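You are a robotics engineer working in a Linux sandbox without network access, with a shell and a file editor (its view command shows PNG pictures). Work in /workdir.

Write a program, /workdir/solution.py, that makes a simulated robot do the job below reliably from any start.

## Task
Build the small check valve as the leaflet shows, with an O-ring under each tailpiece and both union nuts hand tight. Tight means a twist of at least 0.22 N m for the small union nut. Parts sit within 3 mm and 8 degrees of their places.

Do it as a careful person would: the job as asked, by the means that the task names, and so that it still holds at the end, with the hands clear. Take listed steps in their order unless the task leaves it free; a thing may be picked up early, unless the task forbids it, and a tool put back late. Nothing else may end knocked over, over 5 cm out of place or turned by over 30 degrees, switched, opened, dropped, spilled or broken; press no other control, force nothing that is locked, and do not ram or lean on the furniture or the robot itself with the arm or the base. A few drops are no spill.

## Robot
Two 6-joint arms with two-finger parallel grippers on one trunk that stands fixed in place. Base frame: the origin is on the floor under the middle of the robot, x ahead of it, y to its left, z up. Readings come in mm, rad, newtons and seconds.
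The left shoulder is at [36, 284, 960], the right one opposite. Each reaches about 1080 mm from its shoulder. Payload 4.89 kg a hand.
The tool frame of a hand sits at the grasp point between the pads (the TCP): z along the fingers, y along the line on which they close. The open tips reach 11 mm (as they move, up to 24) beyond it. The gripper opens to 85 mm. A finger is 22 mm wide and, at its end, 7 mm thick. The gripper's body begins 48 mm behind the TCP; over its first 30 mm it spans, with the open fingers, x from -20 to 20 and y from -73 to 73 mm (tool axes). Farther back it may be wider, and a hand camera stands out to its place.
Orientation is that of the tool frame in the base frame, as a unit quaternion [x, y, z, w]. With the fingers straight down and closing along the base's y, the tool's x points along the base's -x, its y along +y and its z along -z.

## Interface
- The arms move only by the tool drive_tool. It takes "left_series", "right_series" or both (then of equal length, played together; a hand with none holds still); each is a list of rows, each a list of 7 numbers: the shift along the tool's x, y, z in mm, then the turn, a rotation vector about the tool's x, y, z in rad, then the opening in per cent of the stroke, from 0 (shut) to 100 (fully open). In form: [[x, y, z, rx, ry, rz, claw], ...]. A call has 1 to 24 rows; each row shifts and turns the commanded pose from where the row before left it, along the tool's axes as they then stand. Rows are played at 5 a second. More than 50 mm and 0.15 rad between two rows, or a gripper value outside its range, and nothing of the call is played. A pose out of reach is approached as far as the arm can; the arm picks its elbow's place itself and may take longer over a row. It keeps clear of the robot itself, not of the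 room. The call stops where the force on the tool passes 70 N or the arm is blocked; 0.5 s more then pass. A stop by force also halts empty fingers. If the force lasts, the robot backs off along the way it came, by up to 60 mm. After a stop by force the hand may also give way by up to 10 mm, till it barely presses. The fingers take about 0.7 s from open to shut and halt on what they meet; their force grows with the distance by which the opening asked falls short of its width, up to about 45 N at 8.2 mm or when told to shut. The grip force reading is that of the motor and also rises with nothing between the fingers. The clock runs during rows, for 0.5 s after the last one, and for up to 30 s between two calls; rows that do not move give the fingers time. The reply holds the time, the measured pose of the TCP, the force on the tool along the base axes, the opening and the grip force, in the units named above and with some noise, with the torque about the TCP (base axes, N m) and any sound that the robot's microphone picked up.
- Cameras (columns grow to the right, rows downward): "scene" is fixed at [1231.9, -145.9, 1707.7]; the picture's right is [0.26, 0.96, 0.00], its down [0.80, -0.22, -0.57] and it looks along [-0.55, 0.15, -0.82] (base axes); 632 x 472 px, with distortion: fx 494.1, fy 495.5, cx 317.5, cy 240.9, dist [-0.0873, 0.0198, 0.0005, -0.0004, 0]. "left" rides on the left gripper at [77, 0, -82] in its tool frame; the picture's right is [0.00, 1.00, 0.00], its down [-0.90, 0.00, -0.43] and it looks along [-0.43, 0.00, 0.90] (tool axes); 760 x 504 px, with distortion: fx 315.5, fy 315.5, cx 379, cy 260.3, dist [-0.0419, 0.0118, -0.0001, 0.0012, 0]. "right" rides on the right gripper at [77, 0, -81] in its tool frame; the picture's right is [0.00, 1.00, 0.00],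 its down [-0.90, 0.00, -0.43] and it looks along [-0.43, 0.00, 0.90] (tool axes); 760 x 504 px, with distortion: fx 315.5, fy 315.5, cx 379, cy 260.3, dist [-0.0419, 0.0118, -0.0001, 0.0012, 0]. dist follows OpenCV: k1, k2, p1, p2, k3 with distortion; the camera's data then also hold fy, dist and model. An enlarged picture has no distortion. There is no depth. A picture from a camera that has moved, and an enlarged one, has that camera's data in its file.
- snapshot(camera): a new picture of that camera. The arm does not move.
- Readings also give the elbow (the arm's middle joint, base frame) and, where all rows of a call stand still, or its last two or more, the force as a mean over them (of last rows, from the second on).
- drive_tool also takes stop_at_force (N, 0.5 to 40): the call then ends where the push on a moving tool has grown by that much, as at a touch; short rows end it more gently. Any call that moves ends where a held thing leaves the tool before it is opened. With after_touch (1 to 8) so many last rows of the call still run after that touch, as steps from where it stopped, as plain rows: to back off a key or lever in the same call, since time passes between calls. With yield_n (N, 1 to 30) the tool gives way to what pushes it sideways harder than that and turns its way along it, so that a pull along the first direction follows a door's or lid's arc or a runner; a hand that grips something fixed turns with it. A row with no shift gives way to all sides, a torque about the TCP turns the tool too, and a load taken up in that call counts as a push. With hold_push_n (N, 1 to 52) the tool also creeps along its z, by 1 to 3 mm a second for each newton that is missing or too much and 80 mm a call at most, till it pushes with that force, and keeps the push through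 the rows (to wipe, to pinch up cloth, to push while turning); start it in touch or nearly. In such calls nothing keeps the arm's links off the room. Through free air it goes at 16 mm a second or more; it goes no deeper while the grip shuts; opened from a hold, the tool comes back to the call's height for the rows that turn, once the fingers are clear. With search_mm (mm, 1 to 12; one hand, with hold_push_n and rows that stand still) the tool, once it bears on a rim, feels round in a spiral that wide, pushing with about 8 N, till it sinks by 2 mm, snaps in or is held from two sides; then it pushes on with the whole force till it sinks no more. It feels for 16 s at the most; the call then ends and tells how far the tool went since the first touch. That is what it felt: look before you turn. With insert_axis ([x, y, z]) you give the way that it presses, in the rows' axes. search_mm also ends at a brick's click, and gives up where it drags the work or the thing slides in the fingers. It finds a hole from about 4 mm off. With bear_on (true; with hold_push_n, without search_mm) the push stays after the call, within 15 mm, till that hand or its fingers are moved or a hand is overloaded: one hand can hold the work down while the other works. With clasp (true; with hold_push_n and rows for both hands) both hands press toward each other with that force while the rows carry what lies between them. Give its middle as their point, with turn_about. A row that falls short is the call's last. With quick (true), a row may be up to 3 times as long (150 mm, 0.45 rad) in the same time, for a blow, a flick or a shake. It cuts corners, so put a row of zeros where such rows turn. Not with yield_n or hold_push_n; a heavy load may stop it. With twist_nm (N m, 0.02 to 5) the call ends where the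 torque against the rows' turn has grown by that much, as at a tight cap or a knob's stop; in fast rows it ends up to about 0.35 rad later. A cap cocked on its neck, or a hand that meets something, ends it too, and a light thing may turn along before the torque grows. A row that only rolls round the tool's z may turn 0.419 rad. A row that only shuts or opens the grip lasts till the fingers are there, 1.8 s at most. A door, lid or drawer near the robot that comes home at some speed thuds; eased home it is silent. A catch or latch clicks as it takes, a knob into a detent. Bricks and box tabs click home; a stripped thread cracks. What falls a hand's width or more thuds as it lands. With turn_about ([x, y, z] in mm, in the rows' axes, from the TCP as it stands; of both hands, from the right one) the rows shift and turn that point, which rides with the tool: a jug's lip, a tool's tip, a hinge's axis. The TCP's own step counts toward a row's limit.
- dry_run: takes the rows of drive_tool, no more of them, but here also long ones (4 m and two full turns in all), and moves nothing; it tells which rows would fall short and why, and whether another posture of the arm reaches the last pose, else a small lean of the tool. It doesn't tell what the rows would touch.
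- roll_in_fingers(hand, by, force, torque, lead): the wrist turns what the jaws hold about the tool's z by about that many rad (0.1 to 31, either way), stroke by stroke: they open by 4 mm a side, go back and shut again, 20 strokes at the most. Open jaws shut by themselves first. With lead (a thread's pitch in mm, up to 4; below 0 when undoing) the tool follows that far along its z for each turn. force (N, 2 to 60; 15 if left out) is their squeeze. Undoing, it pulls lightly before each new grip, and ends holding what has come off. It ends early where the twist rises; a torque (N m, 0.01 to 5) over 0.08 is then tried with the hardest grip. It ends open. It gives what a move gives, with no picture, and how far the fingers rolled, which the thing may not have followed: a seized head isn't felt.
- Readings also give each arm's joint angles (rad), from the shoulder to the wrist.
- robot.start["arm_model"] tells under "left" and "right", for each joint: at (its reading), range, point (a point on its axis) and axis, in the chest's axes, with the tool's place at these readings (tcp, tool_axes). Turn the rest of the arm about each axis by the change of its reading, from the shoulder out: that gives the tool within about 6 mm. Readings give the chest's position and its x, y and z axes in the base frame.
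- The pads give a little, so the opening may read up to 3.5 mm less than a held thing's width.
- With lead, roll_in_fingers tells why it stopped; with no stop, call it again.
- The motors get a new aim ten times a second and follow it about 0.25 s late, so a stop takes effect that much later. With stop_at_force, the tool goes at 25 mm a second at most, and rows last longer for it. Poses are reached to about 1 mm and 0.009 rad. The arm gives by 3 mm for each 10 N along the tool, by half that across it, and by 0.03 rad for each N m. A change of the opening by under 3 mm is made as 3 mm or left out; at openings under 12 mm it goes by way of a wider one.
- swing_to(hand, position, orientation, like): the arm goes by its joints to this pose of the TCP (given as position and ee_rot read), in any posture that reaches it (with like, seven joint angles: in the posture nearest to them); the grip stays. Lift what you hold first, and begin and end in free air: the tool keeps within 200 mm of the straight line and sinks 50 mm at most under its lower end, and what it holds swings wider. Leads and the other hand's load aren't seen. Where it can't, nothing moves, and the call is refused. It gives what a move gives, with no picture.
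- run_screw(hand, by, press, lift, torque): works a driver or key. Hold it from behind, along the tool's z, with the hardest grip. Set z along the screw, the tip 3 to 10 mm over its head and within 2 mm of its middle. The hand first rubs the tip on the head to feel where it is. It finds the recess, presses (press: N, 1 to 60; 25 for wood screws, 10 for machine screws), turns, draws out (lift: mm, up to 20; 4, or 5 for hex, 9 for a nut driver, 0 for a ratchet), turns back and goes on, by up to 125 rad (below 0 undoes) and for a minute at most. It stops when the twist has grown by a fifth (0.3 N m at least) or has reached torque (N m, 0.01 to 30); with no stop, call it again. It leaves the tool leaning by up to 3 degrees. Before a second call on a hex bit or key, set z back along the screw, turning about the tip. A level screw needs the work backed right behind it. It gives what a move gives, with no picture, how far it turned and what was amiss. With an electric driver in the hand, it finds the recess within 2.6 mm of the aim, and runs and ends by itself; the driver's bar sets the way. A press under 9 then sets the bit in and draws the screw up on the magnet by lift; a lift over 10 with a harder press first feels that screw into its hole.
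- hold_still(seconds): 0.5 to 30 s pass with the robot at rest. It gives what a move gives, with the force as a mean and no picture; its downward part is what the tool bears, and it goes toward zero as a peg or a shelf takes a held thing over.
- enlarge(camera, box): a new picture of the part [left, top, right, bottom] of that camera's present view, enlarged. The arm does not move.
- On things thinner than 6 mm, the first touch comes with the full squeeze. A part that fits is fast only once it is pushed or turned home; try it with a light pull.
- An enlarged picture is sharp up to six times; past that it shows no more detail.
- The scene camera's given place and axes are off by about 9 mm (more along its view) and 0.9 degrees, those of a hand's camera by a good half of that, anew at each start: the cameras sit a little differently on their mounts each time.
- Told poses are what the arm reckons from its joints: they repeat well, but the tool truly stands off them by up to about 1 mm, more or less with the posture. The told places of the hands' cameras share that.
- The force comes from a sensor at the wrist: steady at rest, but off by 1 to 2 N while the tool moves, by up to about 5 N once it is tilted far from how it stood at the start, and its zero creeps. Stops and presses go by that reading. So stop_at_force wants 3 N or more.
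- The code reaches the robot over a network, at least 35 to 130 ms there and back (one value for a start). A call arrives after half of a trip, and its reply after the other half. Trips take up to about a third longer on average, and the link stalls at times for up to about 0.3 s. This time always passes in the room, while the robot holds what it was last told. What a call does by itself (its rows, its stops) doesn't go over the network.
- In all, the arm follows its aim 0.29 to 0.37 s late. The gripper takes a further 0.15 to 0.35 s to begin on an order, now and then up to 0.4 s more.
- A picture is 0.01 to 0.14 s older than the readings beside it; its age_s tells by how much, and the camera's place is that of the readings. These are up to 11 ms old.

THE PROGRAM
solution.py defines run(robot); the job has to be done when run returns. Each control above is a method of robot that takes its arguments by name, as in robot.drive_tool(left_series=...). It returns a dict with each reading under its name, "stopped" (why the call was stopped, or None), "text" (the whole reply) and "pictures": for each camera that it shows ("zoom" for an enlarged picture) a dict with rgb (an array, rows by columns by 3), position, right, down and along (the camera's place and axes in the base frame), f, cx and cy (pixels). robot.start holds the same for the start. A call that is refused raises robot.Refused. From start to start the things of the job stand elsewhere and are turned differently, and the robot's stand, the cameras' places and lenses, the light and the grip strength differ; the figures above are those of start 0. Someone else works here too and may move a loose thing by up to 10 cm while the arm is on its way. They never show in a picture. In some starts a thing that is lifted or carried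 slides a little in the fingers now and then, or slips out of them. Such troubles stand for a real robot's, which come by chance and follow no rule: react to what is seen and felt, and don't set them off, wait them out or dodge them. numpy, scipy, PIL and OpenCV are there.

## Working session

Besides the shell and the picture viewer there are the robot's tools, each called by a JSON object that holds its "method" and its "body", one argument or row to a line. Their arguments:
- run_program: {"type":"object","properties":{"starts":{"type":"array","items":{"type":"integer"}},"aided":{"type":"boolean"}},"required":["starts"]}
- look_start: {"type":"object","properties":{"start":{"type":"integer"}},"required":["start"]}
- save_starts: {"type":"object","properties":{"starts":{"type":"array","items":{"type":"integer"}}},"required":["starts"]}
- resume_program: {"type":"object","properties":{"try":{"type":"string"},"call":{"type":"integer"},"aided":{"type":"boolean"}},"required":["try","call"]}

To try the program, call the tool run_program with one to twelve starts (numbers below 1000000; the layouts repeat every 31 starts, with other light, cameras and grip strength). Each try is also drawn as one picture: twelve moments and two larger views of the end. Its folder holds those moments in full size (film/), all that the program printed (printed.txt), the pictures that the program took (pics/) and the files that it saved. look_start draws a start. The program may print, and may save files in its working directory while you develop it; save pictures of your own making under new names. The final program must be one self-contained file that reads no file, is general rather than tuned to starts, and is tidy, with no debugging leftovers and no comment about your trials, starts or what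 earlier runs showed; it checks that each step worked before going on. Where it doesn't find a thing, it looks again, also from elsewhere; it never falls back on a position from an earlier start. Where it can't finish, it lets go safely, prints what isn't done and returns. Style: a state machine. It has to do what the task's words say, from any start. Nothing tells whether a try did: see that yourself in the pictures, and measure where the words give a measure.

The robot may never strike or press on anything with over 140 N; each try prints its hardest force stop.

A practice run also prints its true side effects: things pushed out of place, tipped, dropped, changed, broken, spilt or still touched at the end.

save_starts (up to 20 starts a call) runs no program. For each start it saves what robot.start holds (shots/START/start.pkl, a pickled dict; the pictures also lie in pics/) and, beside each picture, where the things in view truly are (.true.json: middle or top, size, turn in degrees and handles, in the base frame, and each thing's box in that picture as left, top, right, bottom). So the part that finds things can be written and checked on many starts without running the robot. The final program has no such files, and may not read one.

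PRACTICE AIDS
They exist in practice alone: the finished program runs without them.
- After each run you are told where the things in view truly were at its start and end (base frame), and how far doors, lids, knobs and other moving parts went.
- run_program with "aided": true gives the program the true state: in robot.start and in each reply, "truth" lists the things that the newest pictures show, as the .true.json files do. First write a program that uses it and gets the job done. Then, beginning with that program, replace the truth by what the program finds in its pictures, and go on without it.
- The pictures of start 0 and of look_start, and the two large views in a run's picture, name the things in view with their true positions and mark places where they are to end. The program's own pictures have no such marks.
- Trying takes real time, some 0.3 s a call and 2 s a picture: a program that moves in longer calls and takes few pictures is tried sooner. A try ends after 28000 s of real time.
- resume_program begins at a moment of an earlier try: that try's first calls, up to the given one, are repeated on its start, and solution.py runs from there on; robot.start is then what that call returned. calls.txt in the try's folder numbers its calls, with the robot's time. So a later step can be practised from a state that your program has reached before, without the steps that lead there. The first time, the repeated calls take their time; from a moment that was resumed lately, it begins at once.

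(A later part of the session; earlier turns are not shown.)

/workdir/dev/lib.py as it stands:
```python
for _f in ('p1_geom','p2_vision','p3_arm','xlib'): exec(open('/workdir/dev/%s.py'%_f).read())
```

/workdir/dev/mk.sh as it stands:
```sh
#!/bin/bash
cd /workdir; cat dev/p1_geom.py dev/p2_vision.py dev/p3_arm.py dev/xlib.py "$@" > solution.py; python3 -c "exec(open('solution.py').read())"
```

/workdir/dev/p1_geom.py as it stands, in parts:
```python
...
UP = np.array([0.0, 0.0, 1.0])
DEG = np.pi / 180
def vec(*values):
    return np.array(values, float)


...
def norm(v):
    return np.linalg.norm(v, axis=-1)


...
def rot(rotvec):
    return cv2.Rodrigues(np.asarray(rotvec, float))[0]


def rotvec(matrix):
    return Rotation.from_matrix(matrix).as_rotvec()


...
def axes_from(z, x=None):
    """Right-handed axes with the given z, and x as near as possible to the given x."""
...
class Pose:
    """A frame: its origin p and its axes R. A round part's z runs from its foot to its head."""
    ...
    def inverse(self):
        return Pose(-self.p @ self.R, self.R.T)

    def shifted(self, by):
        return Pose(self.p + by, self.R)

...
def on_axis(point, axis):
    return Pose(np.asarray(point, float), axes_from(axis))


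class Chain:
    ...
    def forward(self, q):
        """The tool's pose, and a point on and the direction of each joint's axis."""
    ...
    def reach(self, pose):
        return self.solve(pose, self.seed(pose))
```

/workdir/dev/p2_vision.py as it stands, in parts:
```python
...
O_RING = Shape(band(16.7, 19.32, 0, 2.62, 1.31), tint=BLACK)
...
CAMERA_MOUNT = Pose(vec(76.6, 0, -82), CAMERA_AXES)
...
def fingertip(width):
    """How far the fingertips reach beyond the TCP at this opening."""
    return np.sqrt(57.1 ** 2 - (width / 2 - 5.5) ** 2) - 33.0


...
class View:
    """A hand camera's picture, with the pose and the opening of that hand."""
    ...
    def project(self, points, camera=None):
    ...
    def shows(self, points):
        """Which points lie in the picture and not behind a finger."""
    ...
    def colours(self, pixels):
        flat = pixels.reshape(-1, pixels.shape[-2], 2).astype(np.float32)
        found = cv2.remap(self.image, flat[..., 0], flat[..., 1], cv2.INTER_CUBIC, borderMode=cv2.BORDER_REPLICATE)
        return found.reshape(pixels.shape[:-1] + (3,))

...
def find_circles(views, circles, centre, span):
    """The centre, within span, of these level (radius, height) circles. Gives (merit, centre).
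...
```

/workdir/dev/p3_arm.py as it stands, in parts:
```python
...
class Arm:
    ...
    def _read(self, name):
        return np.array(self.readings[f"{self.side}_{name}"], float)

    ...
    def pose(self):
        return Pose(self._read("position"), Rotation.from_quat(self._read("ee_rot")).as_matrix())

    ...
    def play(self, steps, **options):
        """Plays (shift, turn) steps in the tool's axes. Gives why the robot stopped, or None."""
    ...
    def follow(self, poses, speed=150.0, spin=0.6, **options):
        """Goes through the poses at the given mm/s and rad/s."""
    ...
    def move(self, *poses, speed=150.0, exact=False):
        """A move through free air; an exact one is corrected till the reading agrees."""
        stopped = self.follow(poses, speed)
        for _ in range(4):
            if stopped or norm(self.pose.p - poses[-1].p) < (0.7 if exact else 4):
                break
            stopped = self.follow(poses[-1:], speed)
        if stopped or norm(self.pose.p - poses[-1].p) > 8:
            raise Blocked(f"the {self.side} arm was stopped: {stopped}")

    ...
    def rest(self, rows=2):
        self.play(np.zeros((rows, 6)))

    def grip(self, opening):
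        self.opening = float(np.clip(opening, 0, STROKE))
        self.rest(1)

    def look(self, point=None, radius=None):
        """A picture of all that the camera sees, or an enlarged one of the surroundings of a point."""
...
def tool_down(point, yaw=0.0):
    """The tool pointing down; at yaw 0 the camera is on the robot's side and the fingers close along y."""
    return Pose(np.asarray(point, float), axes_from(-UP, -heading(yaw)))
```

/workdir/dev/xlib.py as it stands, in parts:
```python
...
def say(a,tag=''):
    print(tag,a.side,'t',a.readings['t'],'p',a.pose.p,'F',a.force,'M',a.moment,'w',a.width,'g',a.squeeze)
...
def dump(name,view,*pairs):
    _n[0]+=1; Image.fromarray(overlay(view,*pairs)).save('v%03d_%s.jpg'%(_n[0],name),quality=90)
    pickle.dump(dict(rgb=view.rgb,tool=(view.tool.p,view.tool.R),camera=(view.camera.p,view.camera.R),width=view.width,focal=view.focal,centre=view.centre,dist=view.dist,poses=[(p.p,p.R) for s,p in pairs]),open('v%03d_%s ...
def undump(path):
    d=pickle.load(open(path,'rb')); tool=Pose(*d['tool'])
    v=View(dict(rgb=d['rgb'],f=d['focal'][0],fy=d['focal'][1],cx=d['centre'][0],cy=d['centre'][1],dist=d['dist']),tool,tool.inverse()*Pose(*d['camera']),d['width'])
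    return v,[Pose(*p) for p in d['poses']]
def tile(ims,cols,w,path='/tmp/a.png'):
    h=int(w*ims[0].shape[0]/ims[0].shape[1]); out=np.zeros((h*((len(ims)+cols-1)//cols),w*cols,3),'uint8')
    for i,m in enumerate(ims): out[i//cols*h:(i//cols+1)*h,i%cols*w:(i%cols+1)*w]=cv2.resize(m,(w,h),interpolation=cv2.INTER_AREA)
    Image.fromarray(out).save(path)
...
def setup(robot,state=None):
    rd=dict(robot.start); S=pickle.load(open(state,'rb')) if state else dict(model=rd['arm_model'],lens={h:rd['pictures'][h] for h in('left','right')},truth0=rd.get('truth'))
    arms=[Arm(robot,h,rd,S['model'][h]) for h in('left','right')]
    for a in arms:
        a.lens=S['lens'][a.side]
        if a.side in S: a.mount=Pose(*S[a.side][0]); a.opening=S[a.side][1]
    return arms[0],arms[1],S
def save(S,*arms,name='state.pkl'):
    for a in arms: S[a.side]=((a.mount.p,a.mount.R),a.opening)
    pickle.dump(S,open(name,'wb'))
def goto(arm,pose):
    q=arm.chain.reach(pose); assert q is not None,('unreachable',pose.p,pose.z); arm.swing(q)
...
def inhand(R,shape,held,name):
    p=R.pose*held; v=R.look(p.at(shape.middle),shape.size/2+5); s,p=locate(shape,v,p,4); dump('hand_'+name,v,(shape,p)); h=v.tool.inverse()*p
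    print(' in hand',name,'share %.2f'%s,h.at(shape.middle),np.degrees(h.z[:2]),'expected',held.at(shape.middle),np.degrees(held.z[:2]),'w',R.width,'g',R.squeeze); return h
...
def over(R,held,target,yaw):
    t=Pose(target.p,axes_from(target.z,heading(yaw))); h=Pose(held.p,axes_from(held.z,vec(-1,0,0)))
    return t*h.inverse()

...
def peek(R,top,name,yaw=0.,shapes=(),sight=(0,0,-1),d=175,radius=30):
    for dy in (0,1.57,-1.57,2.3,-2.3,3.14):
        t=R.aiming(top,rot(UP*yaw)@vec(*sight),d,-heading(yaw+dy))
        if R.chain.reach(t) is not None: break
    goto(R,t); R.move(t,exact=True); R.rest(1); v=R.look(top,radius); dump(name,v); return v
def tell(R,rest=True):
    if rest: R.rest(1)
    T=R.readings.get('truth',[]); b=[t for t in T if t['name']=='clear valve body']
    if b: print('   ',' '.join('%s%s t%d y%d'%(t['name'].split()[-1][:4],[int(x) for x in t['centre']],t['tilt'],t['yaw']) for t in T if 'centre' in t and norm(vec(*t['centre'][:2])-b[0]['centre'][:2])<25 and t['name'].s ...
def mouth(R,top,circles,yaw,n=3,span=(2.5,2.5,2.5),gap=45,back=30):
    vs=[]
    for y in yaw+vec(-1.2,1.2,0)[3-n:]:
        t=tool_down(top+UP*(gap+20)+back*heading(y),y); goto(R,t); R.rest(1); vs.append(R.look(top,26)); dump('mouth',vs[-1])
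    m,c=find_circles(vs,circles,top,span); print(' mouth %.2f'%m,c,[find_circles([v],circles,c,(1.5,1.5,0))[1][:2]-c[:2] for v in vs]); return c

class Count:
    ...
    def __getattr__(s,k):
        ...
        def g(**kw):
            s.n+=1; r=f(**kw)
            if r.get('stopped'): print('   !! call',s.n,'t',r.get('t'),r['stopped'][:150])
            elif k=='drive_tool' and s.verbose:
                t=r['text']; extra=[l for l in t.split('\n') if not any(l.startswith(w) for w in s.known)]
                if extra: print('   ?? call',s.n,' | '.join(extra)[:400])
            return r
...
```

{"method": "resume_program", "body": {
  "try": "019_start4",
  "call": 133,
  "aided": true
}}

```text
start 4: the program ran to its end; ended at 411 s after 139 calls; force stops 0; side effects: none; picture: runs/028_start4/film.png
truly, at the start (base frame, mm): clear valve body middle [718.0, 63.0, 823.0], turned 77.0 degrees; grey ball cage middle [746.0, -19.0, 796.0], turned -71.0 degrees; orange check ball middle [589.0, 36.0, 781.0], turned -121.0 degrees; thick seat seal middle [795.0, -10.0, 781.0], turned 0.0 degrees; small tailpiece middle [530.0, 58.0, 783.0], turned -92.0 degrees; small tailpiece middle [634.0, -66.0, 780.0], turned 15.0 degrees; white seat carrier middle [591.0, 127.0, 783.0], turned 164.0 degrees; thin o-ring middle [465.0, 85.0, 780.0], turned 0.0 degrees; small union nut middle [803.0, 104.0, 782.0], turned 1.0 degrees; thin o-ring middle [465.0, 0.0, 780.0], turned 0.0 degrees; small union nut middle [973.0, -25.0, 782.0], turned 95.0 degrees; red desk sign middle [779.0, 396.0, 807.0], turned -16.0 degrees; desk sign back leaf middle [785.0, 415.0, 807.0], turned to 0.0 degrees (shut -20.0, open 0.0); outlet tailpiece middle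 [623.0, 241.0, 791.0], turned -114.0 degrees; outlet union nut middle [606.0, 249.0, 791.0], turned 66.0 degrees; valve leaflet middle [514.0, 500.0, 893.0], turned 0.0 degrees
truly, at the end (base frame, mm): clear valve body middle [719.0, 62.0, 823.0], turned 77.0 degrees; grey ball cage middle [719.0, 62.0, 818.0], turned -21.0 degrees; orange check ball middle [719.0, 62.0, 830.0], turned -167.0 degrees; thick seat seal middle [719.0, 62.0, 846.0], turned 62.0 degrees; small tailpiece middle [719.0, 62.0, 889.0], turned -92.0 degrees; small tailpiece middle [634.0, -66.0, 780.0], turned 14.0 degrees; white seat carrier middle [719.0, 62.0, 862.0], turned 163.0 degrees; thin o-ring middle [719.0, 62.0, 874.0], turned 60.0 degrees; small union nut middle [804.0, 104.0, 782.0], turned 1.0 degrees; thin o-ring middle [466.0, 0.0, 780.0], turned 0.0 degrees; small union nut middle [974.0, -25.0, 782.0], turned 95.0 degrees; plywood valve board middle [701.0, 40.0, 769.0], turned 0.0 degrees; outlet tailpiece middle [623.0, 241.0, 791.0], turned -114.0 degrees; outlet union nut middle [606.0, 249.0, 791.0], turned 66.0 degrees; clear check valve middle [550.0, 274.0, 791.0], turned 66.0 degrees; blue parts tray middle [925.0, 215.0, 770.0], turned 2.0 degrees
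truly, parts that move: desk sign back leaf turns from -20 (shut) to 0 (open) degrees: 0 at the start, 0 to 0 on the way, 0 at the end
g push 45 tip [ 0.82 -0.17 -0.54] [-7.6  4.  43.3] [ 0.09  0.42 -0.02] 26.9 [('body', 823.0), ('cage', 818.0), ('ball', 830.0), ('seal', 846.0), ('rier', 862.0), ('ring', 874.0)]
   !! call 91 t 341.0 stopped in row 5 (left hand): the held thing left the tool; the commanded pose is now the measured one
== mark ring 231
   singles [array([-0.45, -0.16,  0.6 ]), array([-0.1 ,  0.38,  0.44])]
tail share 0.79 2 [530.4   57.57 782.98] [0.04 0.08] guess [530.  58. 783.]
 gripped left t 371.0 p [530.4  56.9 802.6] F [-0.2  0.   0.2] M [ 0.02 -0.04  0.01] w 34.6 g 38.2
 in hand tail share 0.73 [ 0.56 -0.14 19.08] [ 0.06 -0.11] expected [ 0.35  0.54 19.62] [-0.08  0.23] w 34.6 g 38.4
 mouth 1.01 [718.25  62.3  876.  ] [array([-0.2 , -0.05]), array([0.05, 0.05])]
 in hand tail share 0.74 [ 0.59 -0.12 19.05] [-0.01 -0.1 ] expected [ 0.56 -0.14 19.08] [ 0.06 -0.11] w 34.6 g 38.7
   !! call 125 t 388.4 stopped in row 12 (left hand): the force on the tool changed by as much as was asked; the commanded pose now lies on the row's line, as far along as t
tail in left t 388.4 p [719.   61.8 908.2] F [-0.2 -0.2  1. ] M [ 0.03 -0.03  0.01] w 34.6 g 39.2
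[ 0.16 -0.43 -0.35]
== mark tail_laid 261
   !! call 132 t 397.5 stopped in row 6 (left hand): the force on the tool changed by as much as was asked; the commanded pose now lies on the row's line, as far along as th
tail touch tip [-0.28  0.68 26.82] [-0.4 -0.1  0.8] [ 0.04 -0.04  0.01] 23.0 [('body', 823.0), ('cage', 818.0), ('ball', 830.0), ('seal', 846.0), ('iece', 889.0), ('rier', 862.0), ('ring', 874.0)]
tail push 5 tip [-0.23  0.39 26.72] [-0.7  0.   4.5] [0.04 0.02 0.  ] 23.0 [('body', 824.0), ('cage', 819.0), ('ball', 830.0), ('seal', 846.0), ('iece', 889.0), ('rier', 862.0), ('ring', 874.0)]
tail push 15 tip [ 0.37 -0.23 26.55] [-2.4  1.  15.4] [ 0.03  0.09 -0.01] 23.7 [('body', 824.0), ('cage', 819.0), ('ball', 830.0), ('seal', 846.0), ('iece', 889.0), ('rier', 862.0), ('ring', 874.0)]
tail push 30 tip [ 0.79 -0.44 26.42] [-5.3  1.1 30.6] [-0.08  0.2   0.  ] 21.1 [('body', 824.0), ('cage', 819.0), ('ball', 830.0), ('seal', 846.0), ('iece', 889.0), ('rier', 862.0), ('ring', 874.0)]
tail push 45 tip [ 0.68 -0.46 26.32] [-7.1  1.5 45.6] [-0.04  0.31  0.  ] 21.1 [('body', 824.0), ('cage', 819.0), ('ball', 830.0), ('seal', 846.0), ('iece', 889.0), ('rier', 862.0), ('ring', 874.0)]
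   !! call 137 t 408.4 stopped in row 5 (left hand): the held thing left the tool; the commanded pose is now the measured one
== mark tail 272
```

```bash
cd /workdir; cat runs/028_start4/printed.txt | cut -c1-200 | head -40
```

```text
 mouth 0.98 [716.5   63.05 876.  ] [array([ 0.05, -0.05]), array([0.1 , 0.25])]
   !! call 10 t 208.0 stopped in row 21 (left hand): the force on the tool changed by as much as was asked; the commanded pose now lies on the row's line, as far along as t
seal touch tip [ -0.35  -0.54 -28.23] [0.  0.4 1.6] [-0.06 -0.05  0.01] 0.0 [('body', 823.0), ('cage', 818.0), ('ball', 830.0), ('seal', 846.0)]
seal push 5 tip [ -0.15  -0.64 -29.23] [-1.   0.3  6.4] [0.05 0.04 0.  ] 0.0 [('body', 823.0), ('cage', 818.0), ('ball', 830.0), ('seal', 845.0)]
seal push 15 tip [ -0.33  -0.79 -29.93] [-1.9  1.3 14.8] [0.   0.11 0.  ] 0.0 [('body', 823.0), ('cage', 818.0), ('ball', 830.0), ('seal', 845.0)]
seal push 30 tip [ -0.24  -0.82 -30.33] [-3.1  1.7 30.2] [0.02 0.21 0.  ] 0.0 [('body', 823.0), ('cage', 818.0), ('ball', 830.0), ('seal', 845.0)]
seal push 45 tip [  0.19  -0.97 -30.43] [-6.8  1.5 45.7] [0.08 0.41 0.01] 0.0 [('body', 823.0), ('cage', 818.0), ('ball', 829.0), ('seal', 845.0)]
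   singles [array([ 0.07,  0.12, -0.32]), array([0.09, 0.01, 0.18])]
carrier share 0.98 2 [591.01 126.63 782.8 ] [-0.2   0.11] guess [591.   127.   782.92]
 gripped left t 240.4 p [590.6 126.7 809.1] F [ 0.2 -0.1  0.3] M [0.03 0.01 0.02] w 30.4 g 39.0
 in hand carrier share 0.96 [ 0.09 -0.14 26.29] [-0.17  0.35] expected [-0.3   0.11 26.3 ] [0.01 0.06] w 30.4 g 38.5
 mouth 1.02 [716.55  62.95 876.  ] [array([ 0.15, -0.05]), array([0.05, 0.05])]
 in hand carrier share 0.94 [ 0.07 -0.12 26.32] [-0.16  0.31] expected [ 0.09 -0.14 26.29] [-0.17  0.35] w 30.4 g 38.6
carrier in left t 259.1 p [716.7  63.1 902.4] F [-0.8  0.  -0.4] M [ 0.01 -0.11  0.02] w 30.4 g 39.0
[  0.04   0.34 -13.35]
   !! call 47 t 266.9 stopped in row 5 (left hand): the force on the tool changed by as much as was asked; the commanded pose now lies on the row's line, as far along as th
carrier touch tip [ 0.44 -0.4   0.27] [-0.7 -0.1  0.7] [ 0.01 -0.12  0.02] 0.0 [('body', 823.0), ('cage', 818.0), ('ball', 830.0), ('seal', 846.0), ('rier', 863.0)]
carrier push 5 tip [ 0.64 -0.5   0.17] [-1.2  0.   4.2] [ 0.05 -0.1   0.02] 0.0 [('body', 823.0), ('cage', 818.0), ('ball', 830.0), ('seal', 846.0), ('rier', 863.0)]
carrier push 15 tip [ 0.8  -0.66  0.07] [-3.1  1.4 13.9] [0.06 0.02 0.03] 0.0 [('body', 823.0), ('cage', 818.0), ('ball', 830.0), ('seal', 846.0), ('rier', 863.0)]
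   ?? call 50 heard: snap
carrier push 30 tip [ 0.51 -0.52 -1.03] [-5.6  2.4 29.6] [0.17 0.24 0.01] 0.0 [('body', 823.0), ('cage', 818.0), ('ball', 830.0), ('seal', 846.0), ('rier', 862.0)]
carrier push 45 tip [ 0.71 -0.62 -1.13] [-8.4  3.8 45.2] [0.25 0.38 0.02] 0.0 [('body', 823.0), ('cage', 818.0), ('ball', 830.0), ('seal', 846.0), ('rier', 862.0)]
== mark carrier 187
ring left t 288.4 p [481.3  85.1 803.4] F [0.1 0.2 1.5] M [0.   0.02 0.02] w 5.1 g 36.4
 in hand ring share 1.00 [  0.27 -16.22  23.54] [ 0.48 -0.11] expected [ -0.44 -16.73  23.31] [0.32 0.16] w 5.1 g 36.1
 mouth 0.96 [716.95  62.8  876.  ] [array([-0.3, -0.1]), array([0.1 , 0.05])]
 in hand ring share 1.00 [  0.18 -16.26  23.73] [ 0.82 -0.12] expected [  0.27 -16.22  23.54] [ 0.48 -0.11] w 5.1 g 36.1
   !! call 74 t 310.1 stopped in row 11 (left hand): the force on the tool changed by as much as was asked; the commanded pose now lies on the row's line, as far along as t
ring in left t 310.1 p [725.6  76.5 899.7] F [-0.2 -0.3  0.5] M [0.06 0.01 0.01] w 5.1 g 35.8
[ 0.2  -0.33 -1.26]
== mark ring_laid 215
   !! call 86 t 328.8 stopped in row 6 (left hand): the force on the tool changed by as much as was asked; the commanded pose now lies on the row's line, as far along as th
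ring touch tip [-0.23  0.37 -0.15] [0.2 0.2 1.5] [-0.01  0.05  0.  ] 28.2 [('body', 823.0), ('cage', 818.0), ('ball', 830.0), ('seal', 846.0), ('rier', 862.0), ('ring', 874.0)]
ring push 5 tip [-0.18  0.36 -0.15] [-0.5  0.3  4.9] [0.   0.02 0.01] 28.2 [('body', 824.0), ('cage', 818.0), ('ball', 830.0), ('seal', 846.0), ('rier', 862.0), ('ring', 874.0)]
ring push 15 tip [ 0.21  0.03 -0.23] [-2.9  1.2 16.3] [0.07 0.11 0.01] 28.5 [('body', 824.0), ('cage', 819.0), ('ball', 830.0), ('seal', 846.0), ('rier', 862.0), ('ring', 874.0)]
ring push 30 tip [ 0.83 -0.35 -0.44] [-6.6  2.8 29.9] [0.1  0.24 0.  ] 26.9 [('body', 824.0), ('cage', 819.0), ('ball', 830.0), ('seal', 846.0), ('rier', 862.0), ('ring', 874.0)]
ring push 45 tip [ 0.82 -0.17 -0.54] [-7.6  4.  43.3] [ 0.09  0.42 -0.02] 26.9 [('body', 823.0), ('cage', 818.0), ('ball', 830.0), ('seal', 846.0), ('rier', 862.0), ('ring', 874.0)]
   !! call 91 t 341.0 stopped in row 5 (left hand): the held thing left the tool; the commanded pose is now the measured one
== mark ring 231
   singles [array([-0.45, -0.16,  0.6 ]), array([-0.1 ,  0.38,  0.44])]
```

```bash
cd /workdir; python3 - <<'EOF'
s=open('dev/xlib.py').read()
s=s.replace("""            if r.get('stopped'): print('   !! call',s.n,'t',r.get('t'),r['stopped'][:150])
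""","""            if r.get('stopped'): print('   !! call',s.n,'t',r.get('t'),r['stopped'][:90],[l for l in r['text'].split('\\n') if 'heard' in l],r.get('heard'))
""")
open('dev/xlib.py','w').write(s)
s=open('dev/p3_arm.py').read()
s=s.replace('''        stopped = self.follow(poses, speed)
        for _ in range(4):
''','''        stopped = self.follow(poses, speed)
        if stopped and "left the tool" in stopped:
            stopped = self.follow(poses[-1:], speed)
        for _ in range(4):
''')
open('dev/p3_arm.py','w').write(s)
EOF
cat > dev/e18.py <<'EOF'
def run(robot):
    robot=Count(robot); L,R,S=setup(robot,'/workdir/runs/026_start4/tight.pkl'); A=L; H=R; hb=Pose(*S['hb']); Y=-.5; sp=(2,2,0)
    def mark(name): A.rest(1); S['top']=top; print('== mark',name,robot.n+338); save(S,L,R,name=name+'.pkl')
    at=lambda z,h,y=Y:over(A,h,on_axis(top+z*UP,UP),y)
    def up(z=1010): A.move(A.pose.shifted(UP*(z-A.pose.p[2])))
    def st(tag): print(tag,'tip',A.pose.at(fingertip(A.width)*UP)-top,A.force,A.moment,A.width,[(t['name'][-4:],t['centre'][2]) for t in A.readings['truth'] if 'centre' in t and norm(vec(*t['centre'][:2])-top[:2])<10])
    def roll(X,by,rate=.4,**o):
        n=int(abs(by)/rate)+1; X.aim=Pose(X.aim.p,X.aim.R@rot(UP*by)); s=X.play([[0,0,0,0,0,by/n]]*n,**o)
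        if o: X.aim=X.pose
        return s
    def press(w,z0,z1,tag,fs=(5,15,30,45)):
        A.grip(w); goto(A,tool_down(top+UP*(50+max(z0,0)),Y)); A.move(tool_down(top+UP*(fingertip(w)+z0),Y),exact=True)
        A.follow([tool_down(top+UP*(fingertip(w)+z1),Y)],speed=8,stop_at_force=4); st(tag+' touch')
        for f in fs: A.play(np.zeros((8,6)),hold_push_n=f); st(tag+' push %d'%f)
        A.play([[0,0,-10,0,0,0]]*6); A.aim=A.pose; up()
    A.grip(70); A.move(A.pose.shifted(UP*60)); goto(A,tool_down(vec(620,200,1150),-.5))
    print(H.q); roll(H,-2.95,rate=.2); print(H.q); say(H); tell(H); b=H.pose*hb; dump('h',H.look(b.at(52*UP),80))
    g=Pose(b.at((34-fingertip(48))*UP),axes_from(b.z,H.pose.z)); print(A.chain.reach(g))
    if A.chain.reach(g) is None: g=Pose(g.p,axes_from(b.z,-H.pose.z)); print('other',A.chain.reach(g))
    A.grip(66); goto(A,g.shifted(-g.z*70)); dump('a',A.look(g.p,80)); A.move(g,speed=50,exact=True); A.grip(0); say(A); say(H); H.grip(80); say(A); tell(A)
    ab=A.pose.inverse()*b; H.move(H.pose.shifted(-H.pose.z*90)); roll(H,2.95); goto(H,tool_down(vec(480,-300,1050),0))
    h=Pose(ab.p,ab.R@np.diag([1,-1,-1.])); top=vec(717,50,771.4+131)
    goto(A,at(40,h)); tell(A); A.move(at(8,h),exact=True); A.follow([at(-8,h)],speed=6,stop_at_force=4); say(A,'down'); print((A.pose*h).p); top=(A.pose*h).p
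    A.grip(66); up(); tell(A); mark('flipped'); top[2]=902.4
    top=mouth(A,top,OUTLET,Y,n=2,span=sp); print(find_circles([undump('v00%d_mouth.pkl'%k)[0] for k in(3,4)],OUTLET,top,(1,1,2)))
    c=vec(*S['rings'][1]); g=tool_down(c+UP*(fingertip(6)+.3)+vec(16.2,0,0),-1.57)
    A.grip(14); goto(A,g.shifted(UP*200)); A.move(g.shifted(UP*15),exact=True); A.move(g,speed=50,exact=True); A.grip(0); say(A,'ring')
    h=A.pose.inverse()*on_axis(c,UP); A.move(g.shifted(UP*40),speed=50); h=inhand(A,O_RING,h,'ring'); up()
    goto(A,at(20,h)); h=inhand(A,O_RING,h,'ring'); A.move(at(3,h),exact=True)
    A.follow([at(0,h)],speed=3,stop_at_force=3); say(A,'ring in'); print((A.pose*h).p-top)
    A.grip(14); up(); peek(A,top,'ring_in',Y); up(); mark('ring_laid')
    press(28,6,-3,'ring',(5,10,15,20,30,45)); peek(A,top,'ring_in',Y); up(); mark('ring')
EOF
dev/mk.sh dev/e18.py
```

```text
(no output)
```

{"method": "resume_program", "body": {
  "try": "026_start4",
  "call": 338,
  "aided": true
}}

```text
start 4: the program ran to its end; ended at 643 s after 78 calls; force stops 0; side effects: none; picture: runs/029_start4/film.png
truly, at the start (base frame, mm): clear valve body middle [718.0, 63.0, 823.0], turned 77.0 degrees; grey ball cage middle [746.0, -19.0, 796.0], turned -71.0 degrees; orange check ball middle [589.0, 36.0, 781.0], turned -121.0 degrees; thick seat seal middle [795.0, -10.0, 781.0], turned 0.0 degrees; small tailpiece middle [530.0, 58.0, 783.0], turned -92.0 degrees; small tailpiece middle [634.0, -66.0, 780.0], turned 15.0 degrees; white seat carrier middle [591.0, 127.0, 783.0], turned 164.0 degrees; thin o-ring middle [465.0, 85.0, 780.0], turned 0.0 degrees; small union nut middle [803.0, 104.0, 782.0], turned 1.0 degrees; thin o-ring middle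 [465.0, 0.0, 780.0], turned 0.0 degrees; small union nut middle [973.0, -25.0, 782.0], turned 95.0 degrees; red desk sign middle [779.0, 396.0, 807.0], turned -16.0 degrees; desk sign back leaf middle [785.0, 415.0, 807.0], turned to 0.0 degrees (shut -20.0, open 0.0); outlet tailpiece middle [623.0, 241.0, 791.0], turned -114.0 degrees; outlet union nut middle [606.0, 249.0, 791.0], turned 66.0 degrees; valve leaflet middle [514.0, 500.0, 893.0], turned 0.0 degrees
truly, at the end (base frame, mm): clear valve body middle [719.0, 49.0, 851.0], turned 115.0 degrees; grey ball cage middle [719.0, 50.0, 855.0], turned -146.0 degrees; orange check ball middle [718.0, 49.0, 837.0], turned -4.0 degrees; small tailpiece middle [719.0, 50.0, 785.0], turned 15.0 degrees; small tailpiece middle [634.0, -66.0, 780.0], turned 15.0 degrees; white seat carrier middle [719.0, 49.0, 812.0], turned 86.0 degrees; small union nut middle [719.0, 49.0, 800.0], turned -108.0 degrees; thin o-ring middle [719.0, 49.0, 902.0], turned 61.0 degrees; small union nut middle [973.0, -25.0, 782.0], turned 95.0 degrees; plywood valve board middle [700.0, 40.0, 769.0], turned 0.0 degrees; outlet tailpiece middle [623.0, 241.0, 791.0], turned -114.0 degrees; outlet union nut middle [606.0, 249.0, 791.0], turned 66.0 degrees; clear check valve middle [550.0, 274.0, 791.0], turned 66.0 degrees; blue parts tray middle [925.0, 215.0, 770.0], turned 2.0 degrees; red desk sign middle [779.0, 396.0, 807.0], turned -16.0 degrees; inlet union nut middle [495.0, 298.0, 791.0], turned -114.0 degrees
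truly, parts that move: desk sign back leaf turns from -20 (shut) to 0 (open) degrees: 0 at the start, 0 to 0 on the way, 0 at the end; kit box lid flap turns from 90 (shut) to 0 (open) degrees: -0 at the start, -0 to -0 on the way, -0 at the end
wn left t 562.1 p [717.8  49.5 891.1] F [-0.8 -0.1  1.2] M [-0.01 -0.13  0.01] w 48.6 g 38.3
[717.57  49.7  904.74]
    body[718, 50, 851] t180 y115 tail[718, 50, 785] t180 y15 nut[718, 50, 800] t180 y-108
== mark flipped 367
 mouth 0.91 [717.27  49.6  902.4 ] [array([0.05, 0.  ]), array([-0.05,  0.  ])]
(np.float64(0.9184136986732483), array([717.32,  49.6 , 902.25]))
ring left t 587.4 p [480.8  -0.  803.3] F [ 0.2 -0.2  1.7] M [0.08 0.03 0.  ] w 5.1 g 36.5
 in hand ring share 1.00 [  0.33 -16.22  23.53] [ 0.17 -0.37] expected [ -0.09 -16.15  23.1 ] [-0.16 -0.  ] w 5.1 g 36.3
 in hand ring share 1.00 [  0.31 -16.24  23.57] [ 0.22 -0.45] expected [  0.33 -16.22  23.53] [ 0.17 -0.37] w 5.1 g 36.7
ring in left t 596.8 p [725.2  64.1 927.3] F [-0.7 -0.1  0.6] M [ 0.   -0.09  0.  ] w 5.1 g 36.0
[-0.3   0.26  0.16]
== mark ring_laid 397
   !! call 64 t 616.8 stopped in row 6 (left hand): the force on the tool changed by as much as was asked; the c ['heard: snap'] snap
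ring touch tip [ 0.12 -0.22  0.55] [-0.6 -0.7  1.6] [ 0.08 -0.05  0.  ] 28.2 [('body', 851.0), ('cage', 855.0), ('ball', 837.0), ('iece', 785.0), ('rier', 812.0), (' nut', 800.0), ('ring', 902.0)]
ring push 5 tip [ 0.22 -0.32  0.45] [-0.9 -0.2  4.7] [ 0.03 -0.05  0.01] 28.2 [('body', 851.0), ('cage', 855.0), ('ball', 837.0), ('iece', 785.0), ('rier', 812.0), (' nut', 800.0), ('ring', 902.0)]
ring push 10 tip [ 0.34 -0.26  0.15] [-1.2  0.2 10.7] [ 0.03 -0.04 -0.01] 28.2 [('body', 851.0), ('cage', 855.0), ('ball', 837.0), ('iece', 785.0), ('rier', 812.0), (' nut', 800.0), ('ring', 901.0)]
ring push 15 tip [ 0.54 -0.46  0.17] [-2.2  0.4 14.9] [ 0.05 -0.01  0.01] 28.5 [('body', 851.0), ('cage', 855.0), ('ball', 837.0), ('iece', 785.0), ('rier', 812.0), (' nut', 800.0), ('ring', 901.0)]
ring push 20 tip [ 0.44 -0.58  0.17] [-1.4  0.  20. ] [ 0.08 -0.01 -0.01] 28.5 [('body', 851.0), ('cage', 855.0), ('ball', 837.0), ('iece', 785.0), ('rier', 812.0), (' nut', 800.0), ('ring', 902.0)]
ring push 30 tip [ 1.15 -0.93  0.03] [-3.2  0.6 30.1] [0.08 0.09 0.01] 32.6 [('body', 851.0), ('cage', 855.0), ('ball', 837.0), ('iece', 785.0), ('rier', 812.0), (' nut', 800.0), ('ring', 902.0)]
ring push 45 tip [ 0.83 -1.77 -0.34] [-4.8 -2.3 43.5] [0.1  0.41 0.01] 30.7 [('body', 851.0), ('cage', 855.0), ('ball', 837.0), ('iece', 785.0), ('rier', 812.0), (' nut', 800.0), ('ring', 902.0)]
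   !! call 71 t 634.2 stopped in row 5 (left hand): the held thing left the tool; the commanded pose is now the  [] None
== mark ring 416
```

```bash
cd /workdir; cat runs/029_start4/printed.txt | cut -c1-200 | head -30; ls runs/029_start4
```

```text
[ 0.4   0.77  1.94  4.29  1.29 -0.  ]
[ 0.4   0.77  1.94  4.29  1.29 -2.96]
 right t 525.1 p [ 616.7   35.9 1009.6] F [-0.5  2.1  0.3] M [ 0.01  0.06 -0.21] w 48.3 g 38.4
    body[621, 40, 1008] t169 y4 tail[613, 49, 943] t169 y-97 nut[615, 47, 958] t169 y140
[ 0.43  0.56  1.06  1.46  1.66 -2.01]
 left t 536.1 p [ 625.3   33.6 1047.6] F [-0.6  0.6  1.3] M [-0.08  0.07  0.05] w 48.6 g 38.6
 right t 536.1 p [ 616.7   35.8 1009.6] F [-0.2  1.3  0.4] M [ 0.01 -0.02 -0.24] w 48.3 g 38.1
 left t 537.4 p [ 625.4   33.6 1047.1] F [-0.4  0.2  0.2] M [-0.06 -0.05 -0.01] w 48.6 g 37.9
    body[621, 40, 1007] t169 y4 tail[614, 49, 943] t169 y-98 nut[615, 47, 958] t169 y140
    body[717, 50, 888] t180 y115 tail[717, 50, 822] t180 y15 nut[717, 50, 837] t180 y-108
   !! call 25 t 562.1 stopped in row 9 (left hand): the force on the tool changed by as much as was asked; the c [] None
down left t 562.1 p [717.8  49.5 891.1] F [-0.8 -0.1  1.2] M [-0.01 -0.13  0.01] w 48.6 g 38.3
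[717.57  49.7  904.74]
    body[718, 50, 851] t180 y115 tail[718, 50, 785] t180 y15 nut[718, 50, 800] t180 y-108
== mark flipped 367
 mouth 0.91 [717.27  49.6  902.4 ] [array([0.05, 0.  ]), array([-0.05,  0.  ])]
(np.float64(0.9184136986732483), array([717.32,  49.6 , 902.25]))
ring left t 587.4 p [480.8  -0.  803.3] F [ 0.2 -0.2  1.7] M [0.08 0.03 0.  ] w 5.1 g 36.5
 in hand ring share 1.00 [  0.33 -16.22  23.53] [ 0.17 -0.37] expected [ -0.09 -16.15  23.1 ] [-0.16 -0.  ] w 5.1 g 36.3
 in hand ring share 1.00 [  0.31 -16.24  23.57] [ 0.22 -0.45] expected [  0.33 -16.22  23.53] [ 0.17 -0.37] w 5.1 g 36.7
ring in left t 596.8 p [725.2  64.1 927.3] F [-0.7 -0.1  0.6] M [ 0.   -0.09  0.  ] w 5.1 g 36.0
[-0.3   0.26  0.16]
== mark ring_laid 397
   !! call 64 t 616.8 stopped in row 6 (left hand): the force on the tool changed by as much as was asked; the c ['heard: snap'] snap
ring touch tip [ 0.12 -0.22  0.55] [-0.6 -0.7  1.6] [ 0.08 -0.05  0.  ] 28.2 [('body', 851.0), ('cage', 855.0), ('ball', 837.0), ('iece', 785.0), ('rier', 812.0), (' nut', 800.0), ('ring', 902.0)]
ring push 5 tip [ 0.22 -0.32  0.45] [-0.9 -0.2  4.7] [ 0.03 -0.05  0.01] 28.2 [('body', 851.0), ('cage', 855.0), ('ball', 837.0), ('iece', 785.0), ('rier', 812.0), (' nut', 800.0), ('ring', 902.0)]
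ring push 10 tip [ 0.34 -0.26  0.15] [-1.2  0.2 10.7] [ 0.03 -0.04 -0.01] 28.2 [('body', 851.0), ('cage', 855.0), ('ball', 837.0), ('iece', 785.0), ('rier', 812.0), (' nut', 800.0), ('ring', 901.0)]
ring push 15 tip [ 0.54 -0.46  0.17] [-2.2  0.4 14.9] [ 0.05 -0.01  0.01] 28.5 [('body', 851.0), ('cage', 855.0), ('ball', 837.0), ('iece', 785.0), ('rier', 812.0), (' nut', 800.0), ('ring', 901.0)]
ring push 20 tip [ 0.44 -0.58  0.17] [-1.4  0.  20. ] [ 0.08 -0.01 -0.01] 28.5 [('body', 851.0), ('cage', 855.0), ('ball', 837.0), ('iece', 785.0), ('rier', 812.0), (' nut', 800.0), ('ring', 902.0)]
ring push 30 tip [ 1.15 -0.93  0.03] [-3.2  0.6 30.1] [0.08 0.09 0.01] 32.6 [('body', 851.0), ('cage', 855.0), ('ball', 837.0), ('iece', 785.0), ('rier', 812.0), (' nut', 800.0), ('ring', 902.0)]
calls.txt
film
film.png
flipped.pkl
pics
printed.txt
ring.pkl
ring_laid.pkl
solution.py
v001_h.jpg
v001_h.pkl
v002_a.jpg
v002_a.pkl
v003_mouth.jpg
v003_mouth.pkl
v004_mouth.jpg
v004_mouth.pkl
v005_hand_ring.jpg
v005_hand_ring.pkl
v006_hand_ring.jpg
v006_hand_ring.pkl
v007_ring_in.jpg
v007_ring_in.pkl
v008_ring_in.jpg
v008_ring_in.pkl
```

View /tmp/a.png

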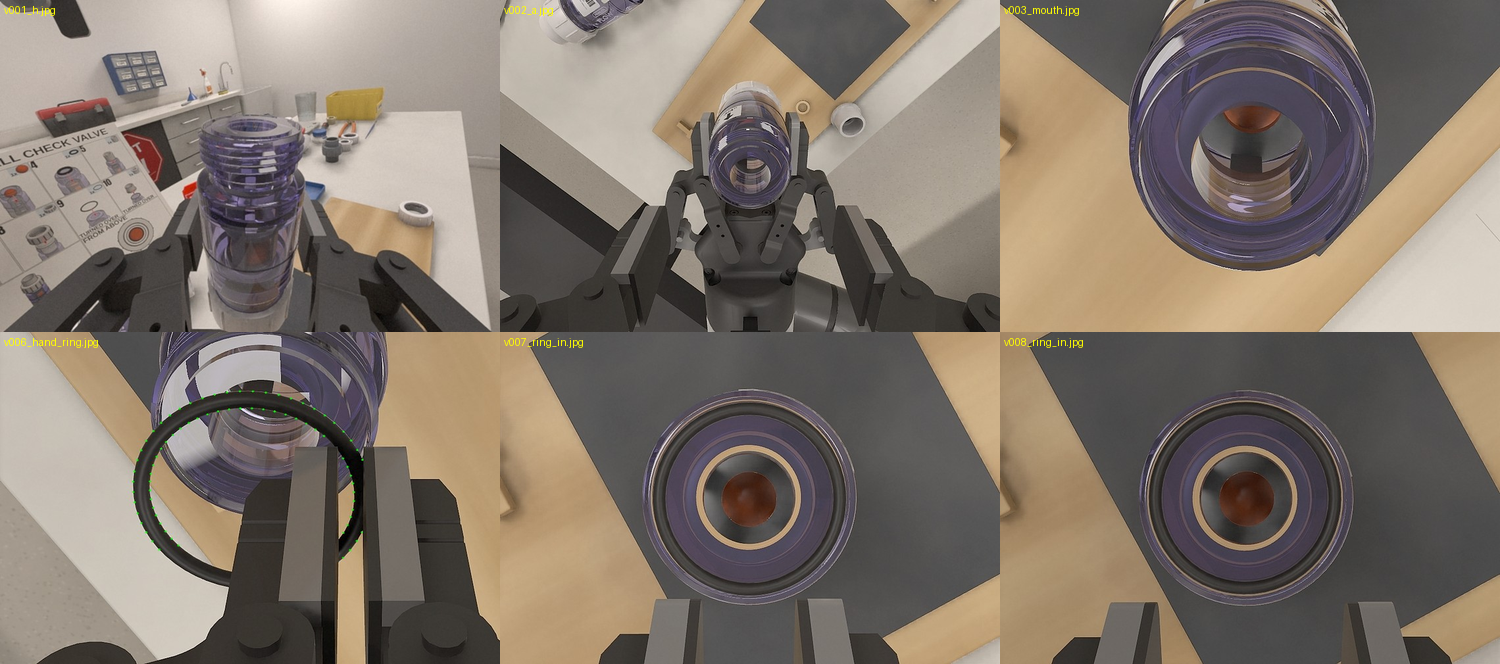

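```bash
cd /workdir; cat > dev/t1.py <<'EOF'
exec(open('/workdir/dev/lib.py').read())
import json
def startviews(n):
    S=pickle.load(open(f'/workdir/shots/{n}/start.pkl','rb')); out={}
    for h in('left','right','scene'):
        d=S['pictures'][h]; C=Pose(vec(*d['position']),Rotation.from_matrix(np.column_stack([d[k] for k in('right','down','along')])).as_matrix())
        out[h]=View(d,C*CAMERA_MOUNT.inverse(),CAMERA_MOUNT,85)
    return S,out
if __name__=='__main__':
    ims=[]
    for n in (0,5,9,12):
        S,vs=startviews(n)
        X,Y=np.meshgrid(np.arange(300,1150,2.),np.arange(450,-350,-2.)); P=np.dstack([X,Y,0*X+770])
        for h,v in vs.items():
            im=v.colours(v.project(P))*v.shows(P)[...,None]; ims.append(np.clip(im,0,255).astype('uint8'))
    tile(ims,6,320)
EOF
python3 dev/t1.py
```

```text
(no output)
```

View /tmp/a.png

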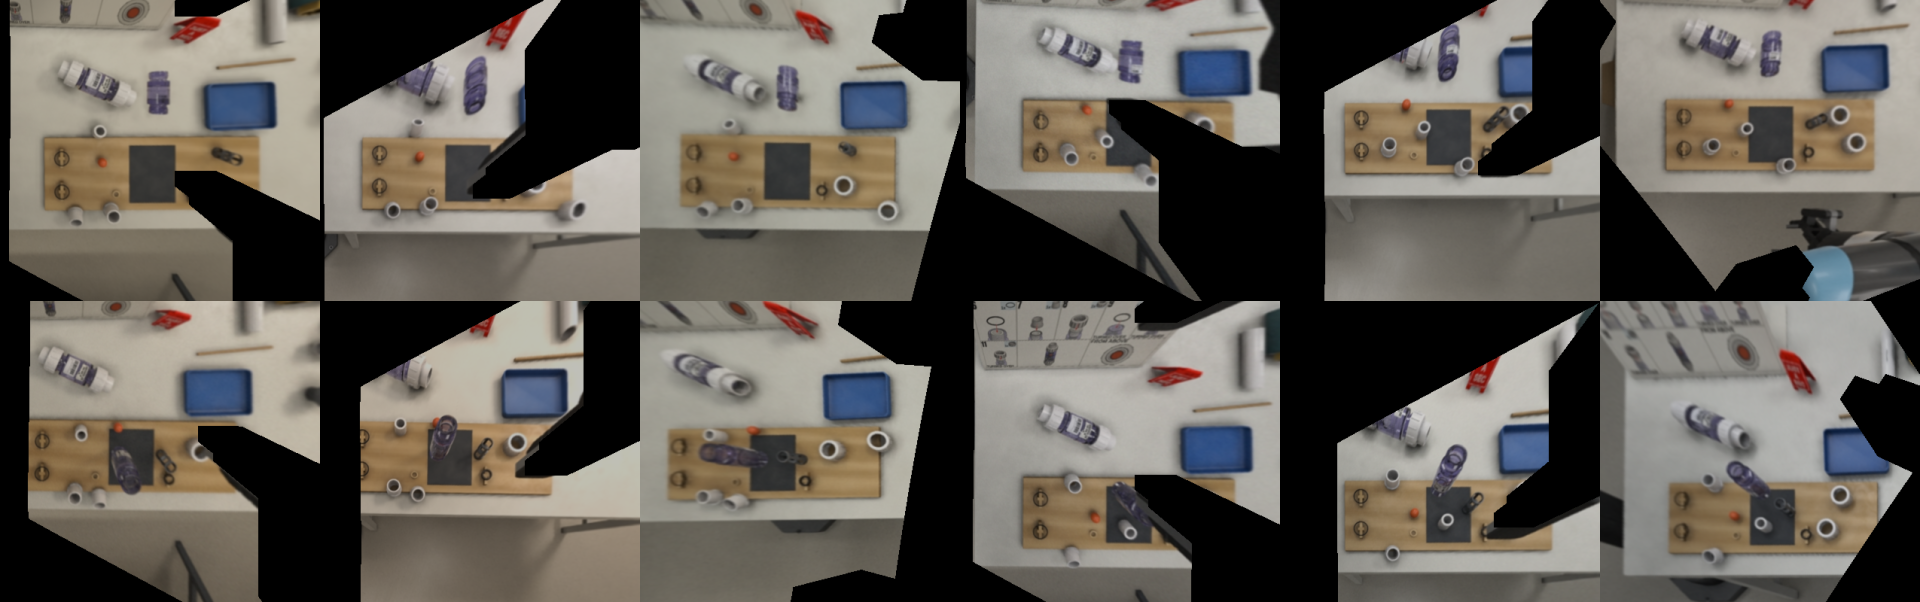

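```bash
cd /workdir; cat > dev/t2.py <<'EOF'
exec(open('/workdir/dev/t1.py').read().split("if __name__")[0])
S,vs=startviews(4); print(S.keys())
L,R,_=setup(type('r',(),dict(start=S)))
for a in (L,R):
    t,p,ax=a.chain.forward(a.q); print(a.q); print(np.c_[p,ax]); print(t.p,a._read('elbow'))
import glob
T=json.load(open(glob.glob('/workdir/shots/4/pics/*scene.true.json')[0])); T=T if isinstance(T,list) else T['things']
for t in T: print({k:v for k,v in t.items() if k in('name','centre','size','yaw','tilt')})
EOF
python3 dev/t2.py; ls runs/026_start4/*.pkl runs/013_start4/*.pkl | head -30
```

```text
dict_keys(['stopped', 'text', 't', 'left_position', 'left_ee_rot', 'left_force', 'left_moment', 'left_width', 'left_grasp_force', 'left_joint angles', 'left_elbow', 'right_position', 'right_ee_rot', 'right_force', 'right_moment', 'right_width', 'right_grasp_force', 'right_joint angles', 'right_elbow', 'chest position', 'chest axes', 'pictures', 'arm_model'])
[-0.11  0.28  1.43  1.71  1.57 -0.11]
[[  60.1   420.1   960.1     0.      0.     -1.  ]
 [  74.99  282.9   960.1    -0.11    0.99    0.  ]
 [ 177.23  425.78 1368.65   -0.11    0.99   -0.  ]
 [ 563.06  467.56 1313.45    0.11   -0.99    0.  ]
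 [ 576.75  341.26 1313.45    0.99    0.11   -0.  ]
 [ 676.16  352.12 1213.47    0.     -0.      1.  ]]
[ 676.18  352.1  1071.47] [ 177.   425.9 1369. ]
[0.22 0.05 1.58 1.63 1.57 0.22]
[[  60.1  -419.9   960.1     0.      0.      1.  ]
 [  30.22 -285.19  960.1    -0.22    0.98    0.  ]
 [  78.93 -408.57 1384.59   -0.22    0.98    0.  ]
 [ 460.95 -323.94 1361.83    0.22   -0.98   -0.  ]
 [ 433.47 -199.93 1361.83   -0.98   -0.22   -0.  ]
 [ 531.18 -178.08 1261.95    0.      0.     -1.  ]]
[ 531.25 -177.77 1119.85] [  78.8 -409.  1384. ]
{'name': 'clear valve body', 'centre': [718.0, 63.0, 823.0], 'size': [49.0, 49.0, 104.0], 'yaw': 77.0, 'tilt': 0}
{'name': 'grey ball cage', 'centre': [746.0, -19.0, 796.0], 'size': [28.0, 28.0, 50.0], 'yaw': -71.0, 'tilt': 0}
{'name': 'orange check ball', 'centre': [589.0, 36.0, 781.0], 'size': [23.0, 23.0, 23.0], 'yaw': -121.0, 'tilt': 0}
{'name': 'thick seat seal', 'centre': [795.0, -10.0, 781.0], 'size': [28.0, 28.0, 5.0], 'yaw': 0.0, 'tilt': 0}
{'name': 'small tailpiece', 'centre': [530.0, 58.0, 783.0], 'size': [40.0, 40.0, 27.0], 'yaw': -92.0, 'tilt': 0}
{'name': 'small tailpiece', 'centre': [634.0, -66.0, 780.0], 'size': [40.0, 40.0, 27.0], 'yaw': 15.0, 'tilt': 22}
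{'name': 'white seat carrier', 'centre': [591.0, 127.0, 783.0], 'size': [31.0, 31.0, 27.0], 'yaw': 164.0, 'tilt': 0}
{'name': 'thin o-ring', 'centre': [465.0, 85.0, 780.0], 'size': [39.0, 38.0, 3.0], 'yaw': 0.0, 'tilt': 0}
{'name': 'small union nut', 'centre': [803.0, 104.0, 782.0], 'size': [52.0, 52.0, 24.0], 'yaw': 1.0, 'tilt': 0}
{'name': 'thin o-ring', 'centre': [465.0, 0.0, 780.0], 'size': [39.0, 38.0, 3.0], 'yaw': 0.0, 'tilt': 0}
{'name': 'small union nut', 'centre': [973.0, -25.0, 782.0], 'size': [52.0, 52.0, 24.0], 'yaw': 95.0, 'tilt': 0}
{'name': 'red desk sign', 'centre': [779.0, 396.0, 807.0], 'size': [50.0, 21.0, 93.0], 'yaw': -16.0, 'tilt': 0}
{'name': 'desk sign back leaf', 'centre': [785.0, 415.0, 807.0]}
{'name': 'outlet tailpiece', 'centre': [623.0, 241.0, 791.0], 'size': [49.0, 49.0, 32.0], 'yaw': -114.0, 'tilt': 90}
{'name': 'outlet union nut', 'centre': [606.0, 249.0, 791.0], 'size': [61.0, 61.0, 29.0], 'yaw': 66.0, 'tilt': 90}
{'name': 'valve leaflet', 'centre': [514.0, 500.0, 893.0], 'size': [420.0, 193.0, 265.0], 'yaw': 0.0, 'tilt': 0}
runs/013_start4/ball.pkl
runs/013_start4/cage.pkl
runs/013_start4/carrier.pkl
runs/013_start4/seal.pkl
runs/013_start4/v001_mouth.pkl
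runs/013_start4/v002_mouth.pkl
runs/013_start4/v003_mouth.pkl
runs/013_start4/v004_cage.pkl
runs/013_start4/v005_cage.pkl
runs/013_start4/v006_hand_cage.pkl
runs/013_start4/v007_hand_cage.pkl
runs/013_start4/v008_cage_in.pkl
runs/013_start4/v009_ball.pkl
runs/013_start4/v010_ball.pkl
runs/013_start4/v011_hand_ball.pkl
runs/013_start4/v012_ball_in.pkl
runs/013_start4/v013_seal.pkl
runs/013_start4/v014_seal.pkl
runs/013_start4/v015_hand_seal.pkl
runs/013_start4/v016_mouth.pkl
runs/013_start4/v017_mouth.pkl
runs/013_start4/v018_mouth.pkl
runs/013_start4/v019_hand_seal.pkl
runs/013_start4/v020_seal_in.pkl
runs/013_start4/v021_carrier.pkl
runs/013_start4/v022_carrier.pkl
runs/013_start4/v023_hand_carrier.pkl
runs/013_start4/v024_mouth.pkl
runs/013_start4/v025_mouth.pkl
runs/013_start4/v026_mouth.pkl
```

```bash
cd /workdir; cat > dev/t3.py <<'EOF'
exec(open('/workdir/dev/t1.py').read().split("if __name__")[0])
BOARD_HALF, MAT_HALF = vec(280, 95), vec(60, 75)
def find_board(views):
    """The plywood board's top face, known by its colour round the dark mat. Gives (merit, pose)."""
    cell = 4.0
    grid = np.dstack(np.meshgrid(np.arange(200, 1300, cell), np.arange(-500, 500, cell)))
    around = np.dstack(np.meshgrid(np.arange(-80, 81), np.arange(-45, 46))) * cell
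    found = []
    for height in range(730, 820, 10):
        points = np.dstack([grid, np.full(grid.shape[:2], height)])
        wood = np.zeros(grid.shape[:2], np.float32)
        for view in views:
            red, green, blue = np.moveaxis(view.colours(view.project(points)), -1, 0)
            warm = np.clip(((np.minimum(red, 1.3 * green) - blue) / (red + blue + 20) - 0.15) * 12, -1, 1)
            wood += warm * view.shows(points) / len(views)
        for yaw in np.arange(-20, 21, 2) * DEG:
            local = abs(around @ rot(UP * yaw)[:2, :2])
            board, mat, border = ((local < half).all(-1) for half in (BOARD_HALF, MAT_HALF, BOARD_HALF + 30))
            stencil = (2.0 * (board & ~mat) - border).astype(np.float32) / border.sum()
            _, merit, _, (column, row) = cv2.minMaxLoc(cv2.matchTemplate(wood, stencil.astype(np.float32), cv2.TM_CCORR))
            found.append((merit, Pose(points[row + 45, column + 80], rot(UP * yaw))))
    return max(found, key=first)
import glob
for n in [0,1]+list(range(3,16)):
    S,vs=startviews(n); t=time.time(); m,p=find_board([vs['left'],vs['right']])
    T=sum([json.load(open(f)) for f in glob.glob(f'/workdir/shots/{n}/pics/*.true.json')],[]); b=[x for x in T if 'board' in x['name']]
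    print(n,'%.2f'%m,p.p,np.degrees(rotvec(p.R)[2]),b[0]['centre'] if b else None,b[0].get('size') if b else None,'%.1f'%(time.time()-t))
EOF
python3 dev/t3.py
```

```text
Traceback (most recent call last):
  File "/workdir/dev/t3.py", line 26, in <module>
    T=sum([json.load(open(f)) for f in glob.glob(f'/workdir/shots/{n}/pics/*.true.json')],[]); b=[x for x in T if 'board' in x['name']]
TypeError: can only concatenate list (not "dict") to list
```

```bash
cd /workdir; sed -i "s/json.load(open(f)) for/json.load(open(f))['things'] for/" dev/t3.py; python3 dev/t3.py
```

```text
0 0.65 [692. -12. 770.] 0.0 None None 2.6
1 0.66 [748. -64. 770.] 0.0 None None 2.5
3 0.59 [ 748. -108.  770.] 0.0 None None 2.7
4 0.61 [696.  40. 770.] 0.0 None None 2.7
5 0.56 [744.  84. 770.] 0.0 None None 2.5
6 0.63 [700.  -8. 760.] 0.0 None None 2.6
7 0.66 [660.  44. 760.] -2.0 None None 2.5
8 0.55 [ 704. -112.  770.] 0.0 [700.0, -110.0, 769.0] [560.0, 190.0, 19.0] 2.5
9 0.66 [648.  36. 770.] 0.0 None None 2.6
10 0.57 [748.  -8. 770.] 0.0 None None 2.5
11 0.59 [700.  44. 780.] 0.0 None None 2.7
12 0.59 [ 748. -116.  770.] 0.0 None None 2.5
13 0.57 [652.  40. 760.] 0.0 None None 2.7
14 0.63 [700. -56. 760.] 0.0 None None 2.5
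15 0.68 [700.  36. 770.] 0.0 None None 2.4
```

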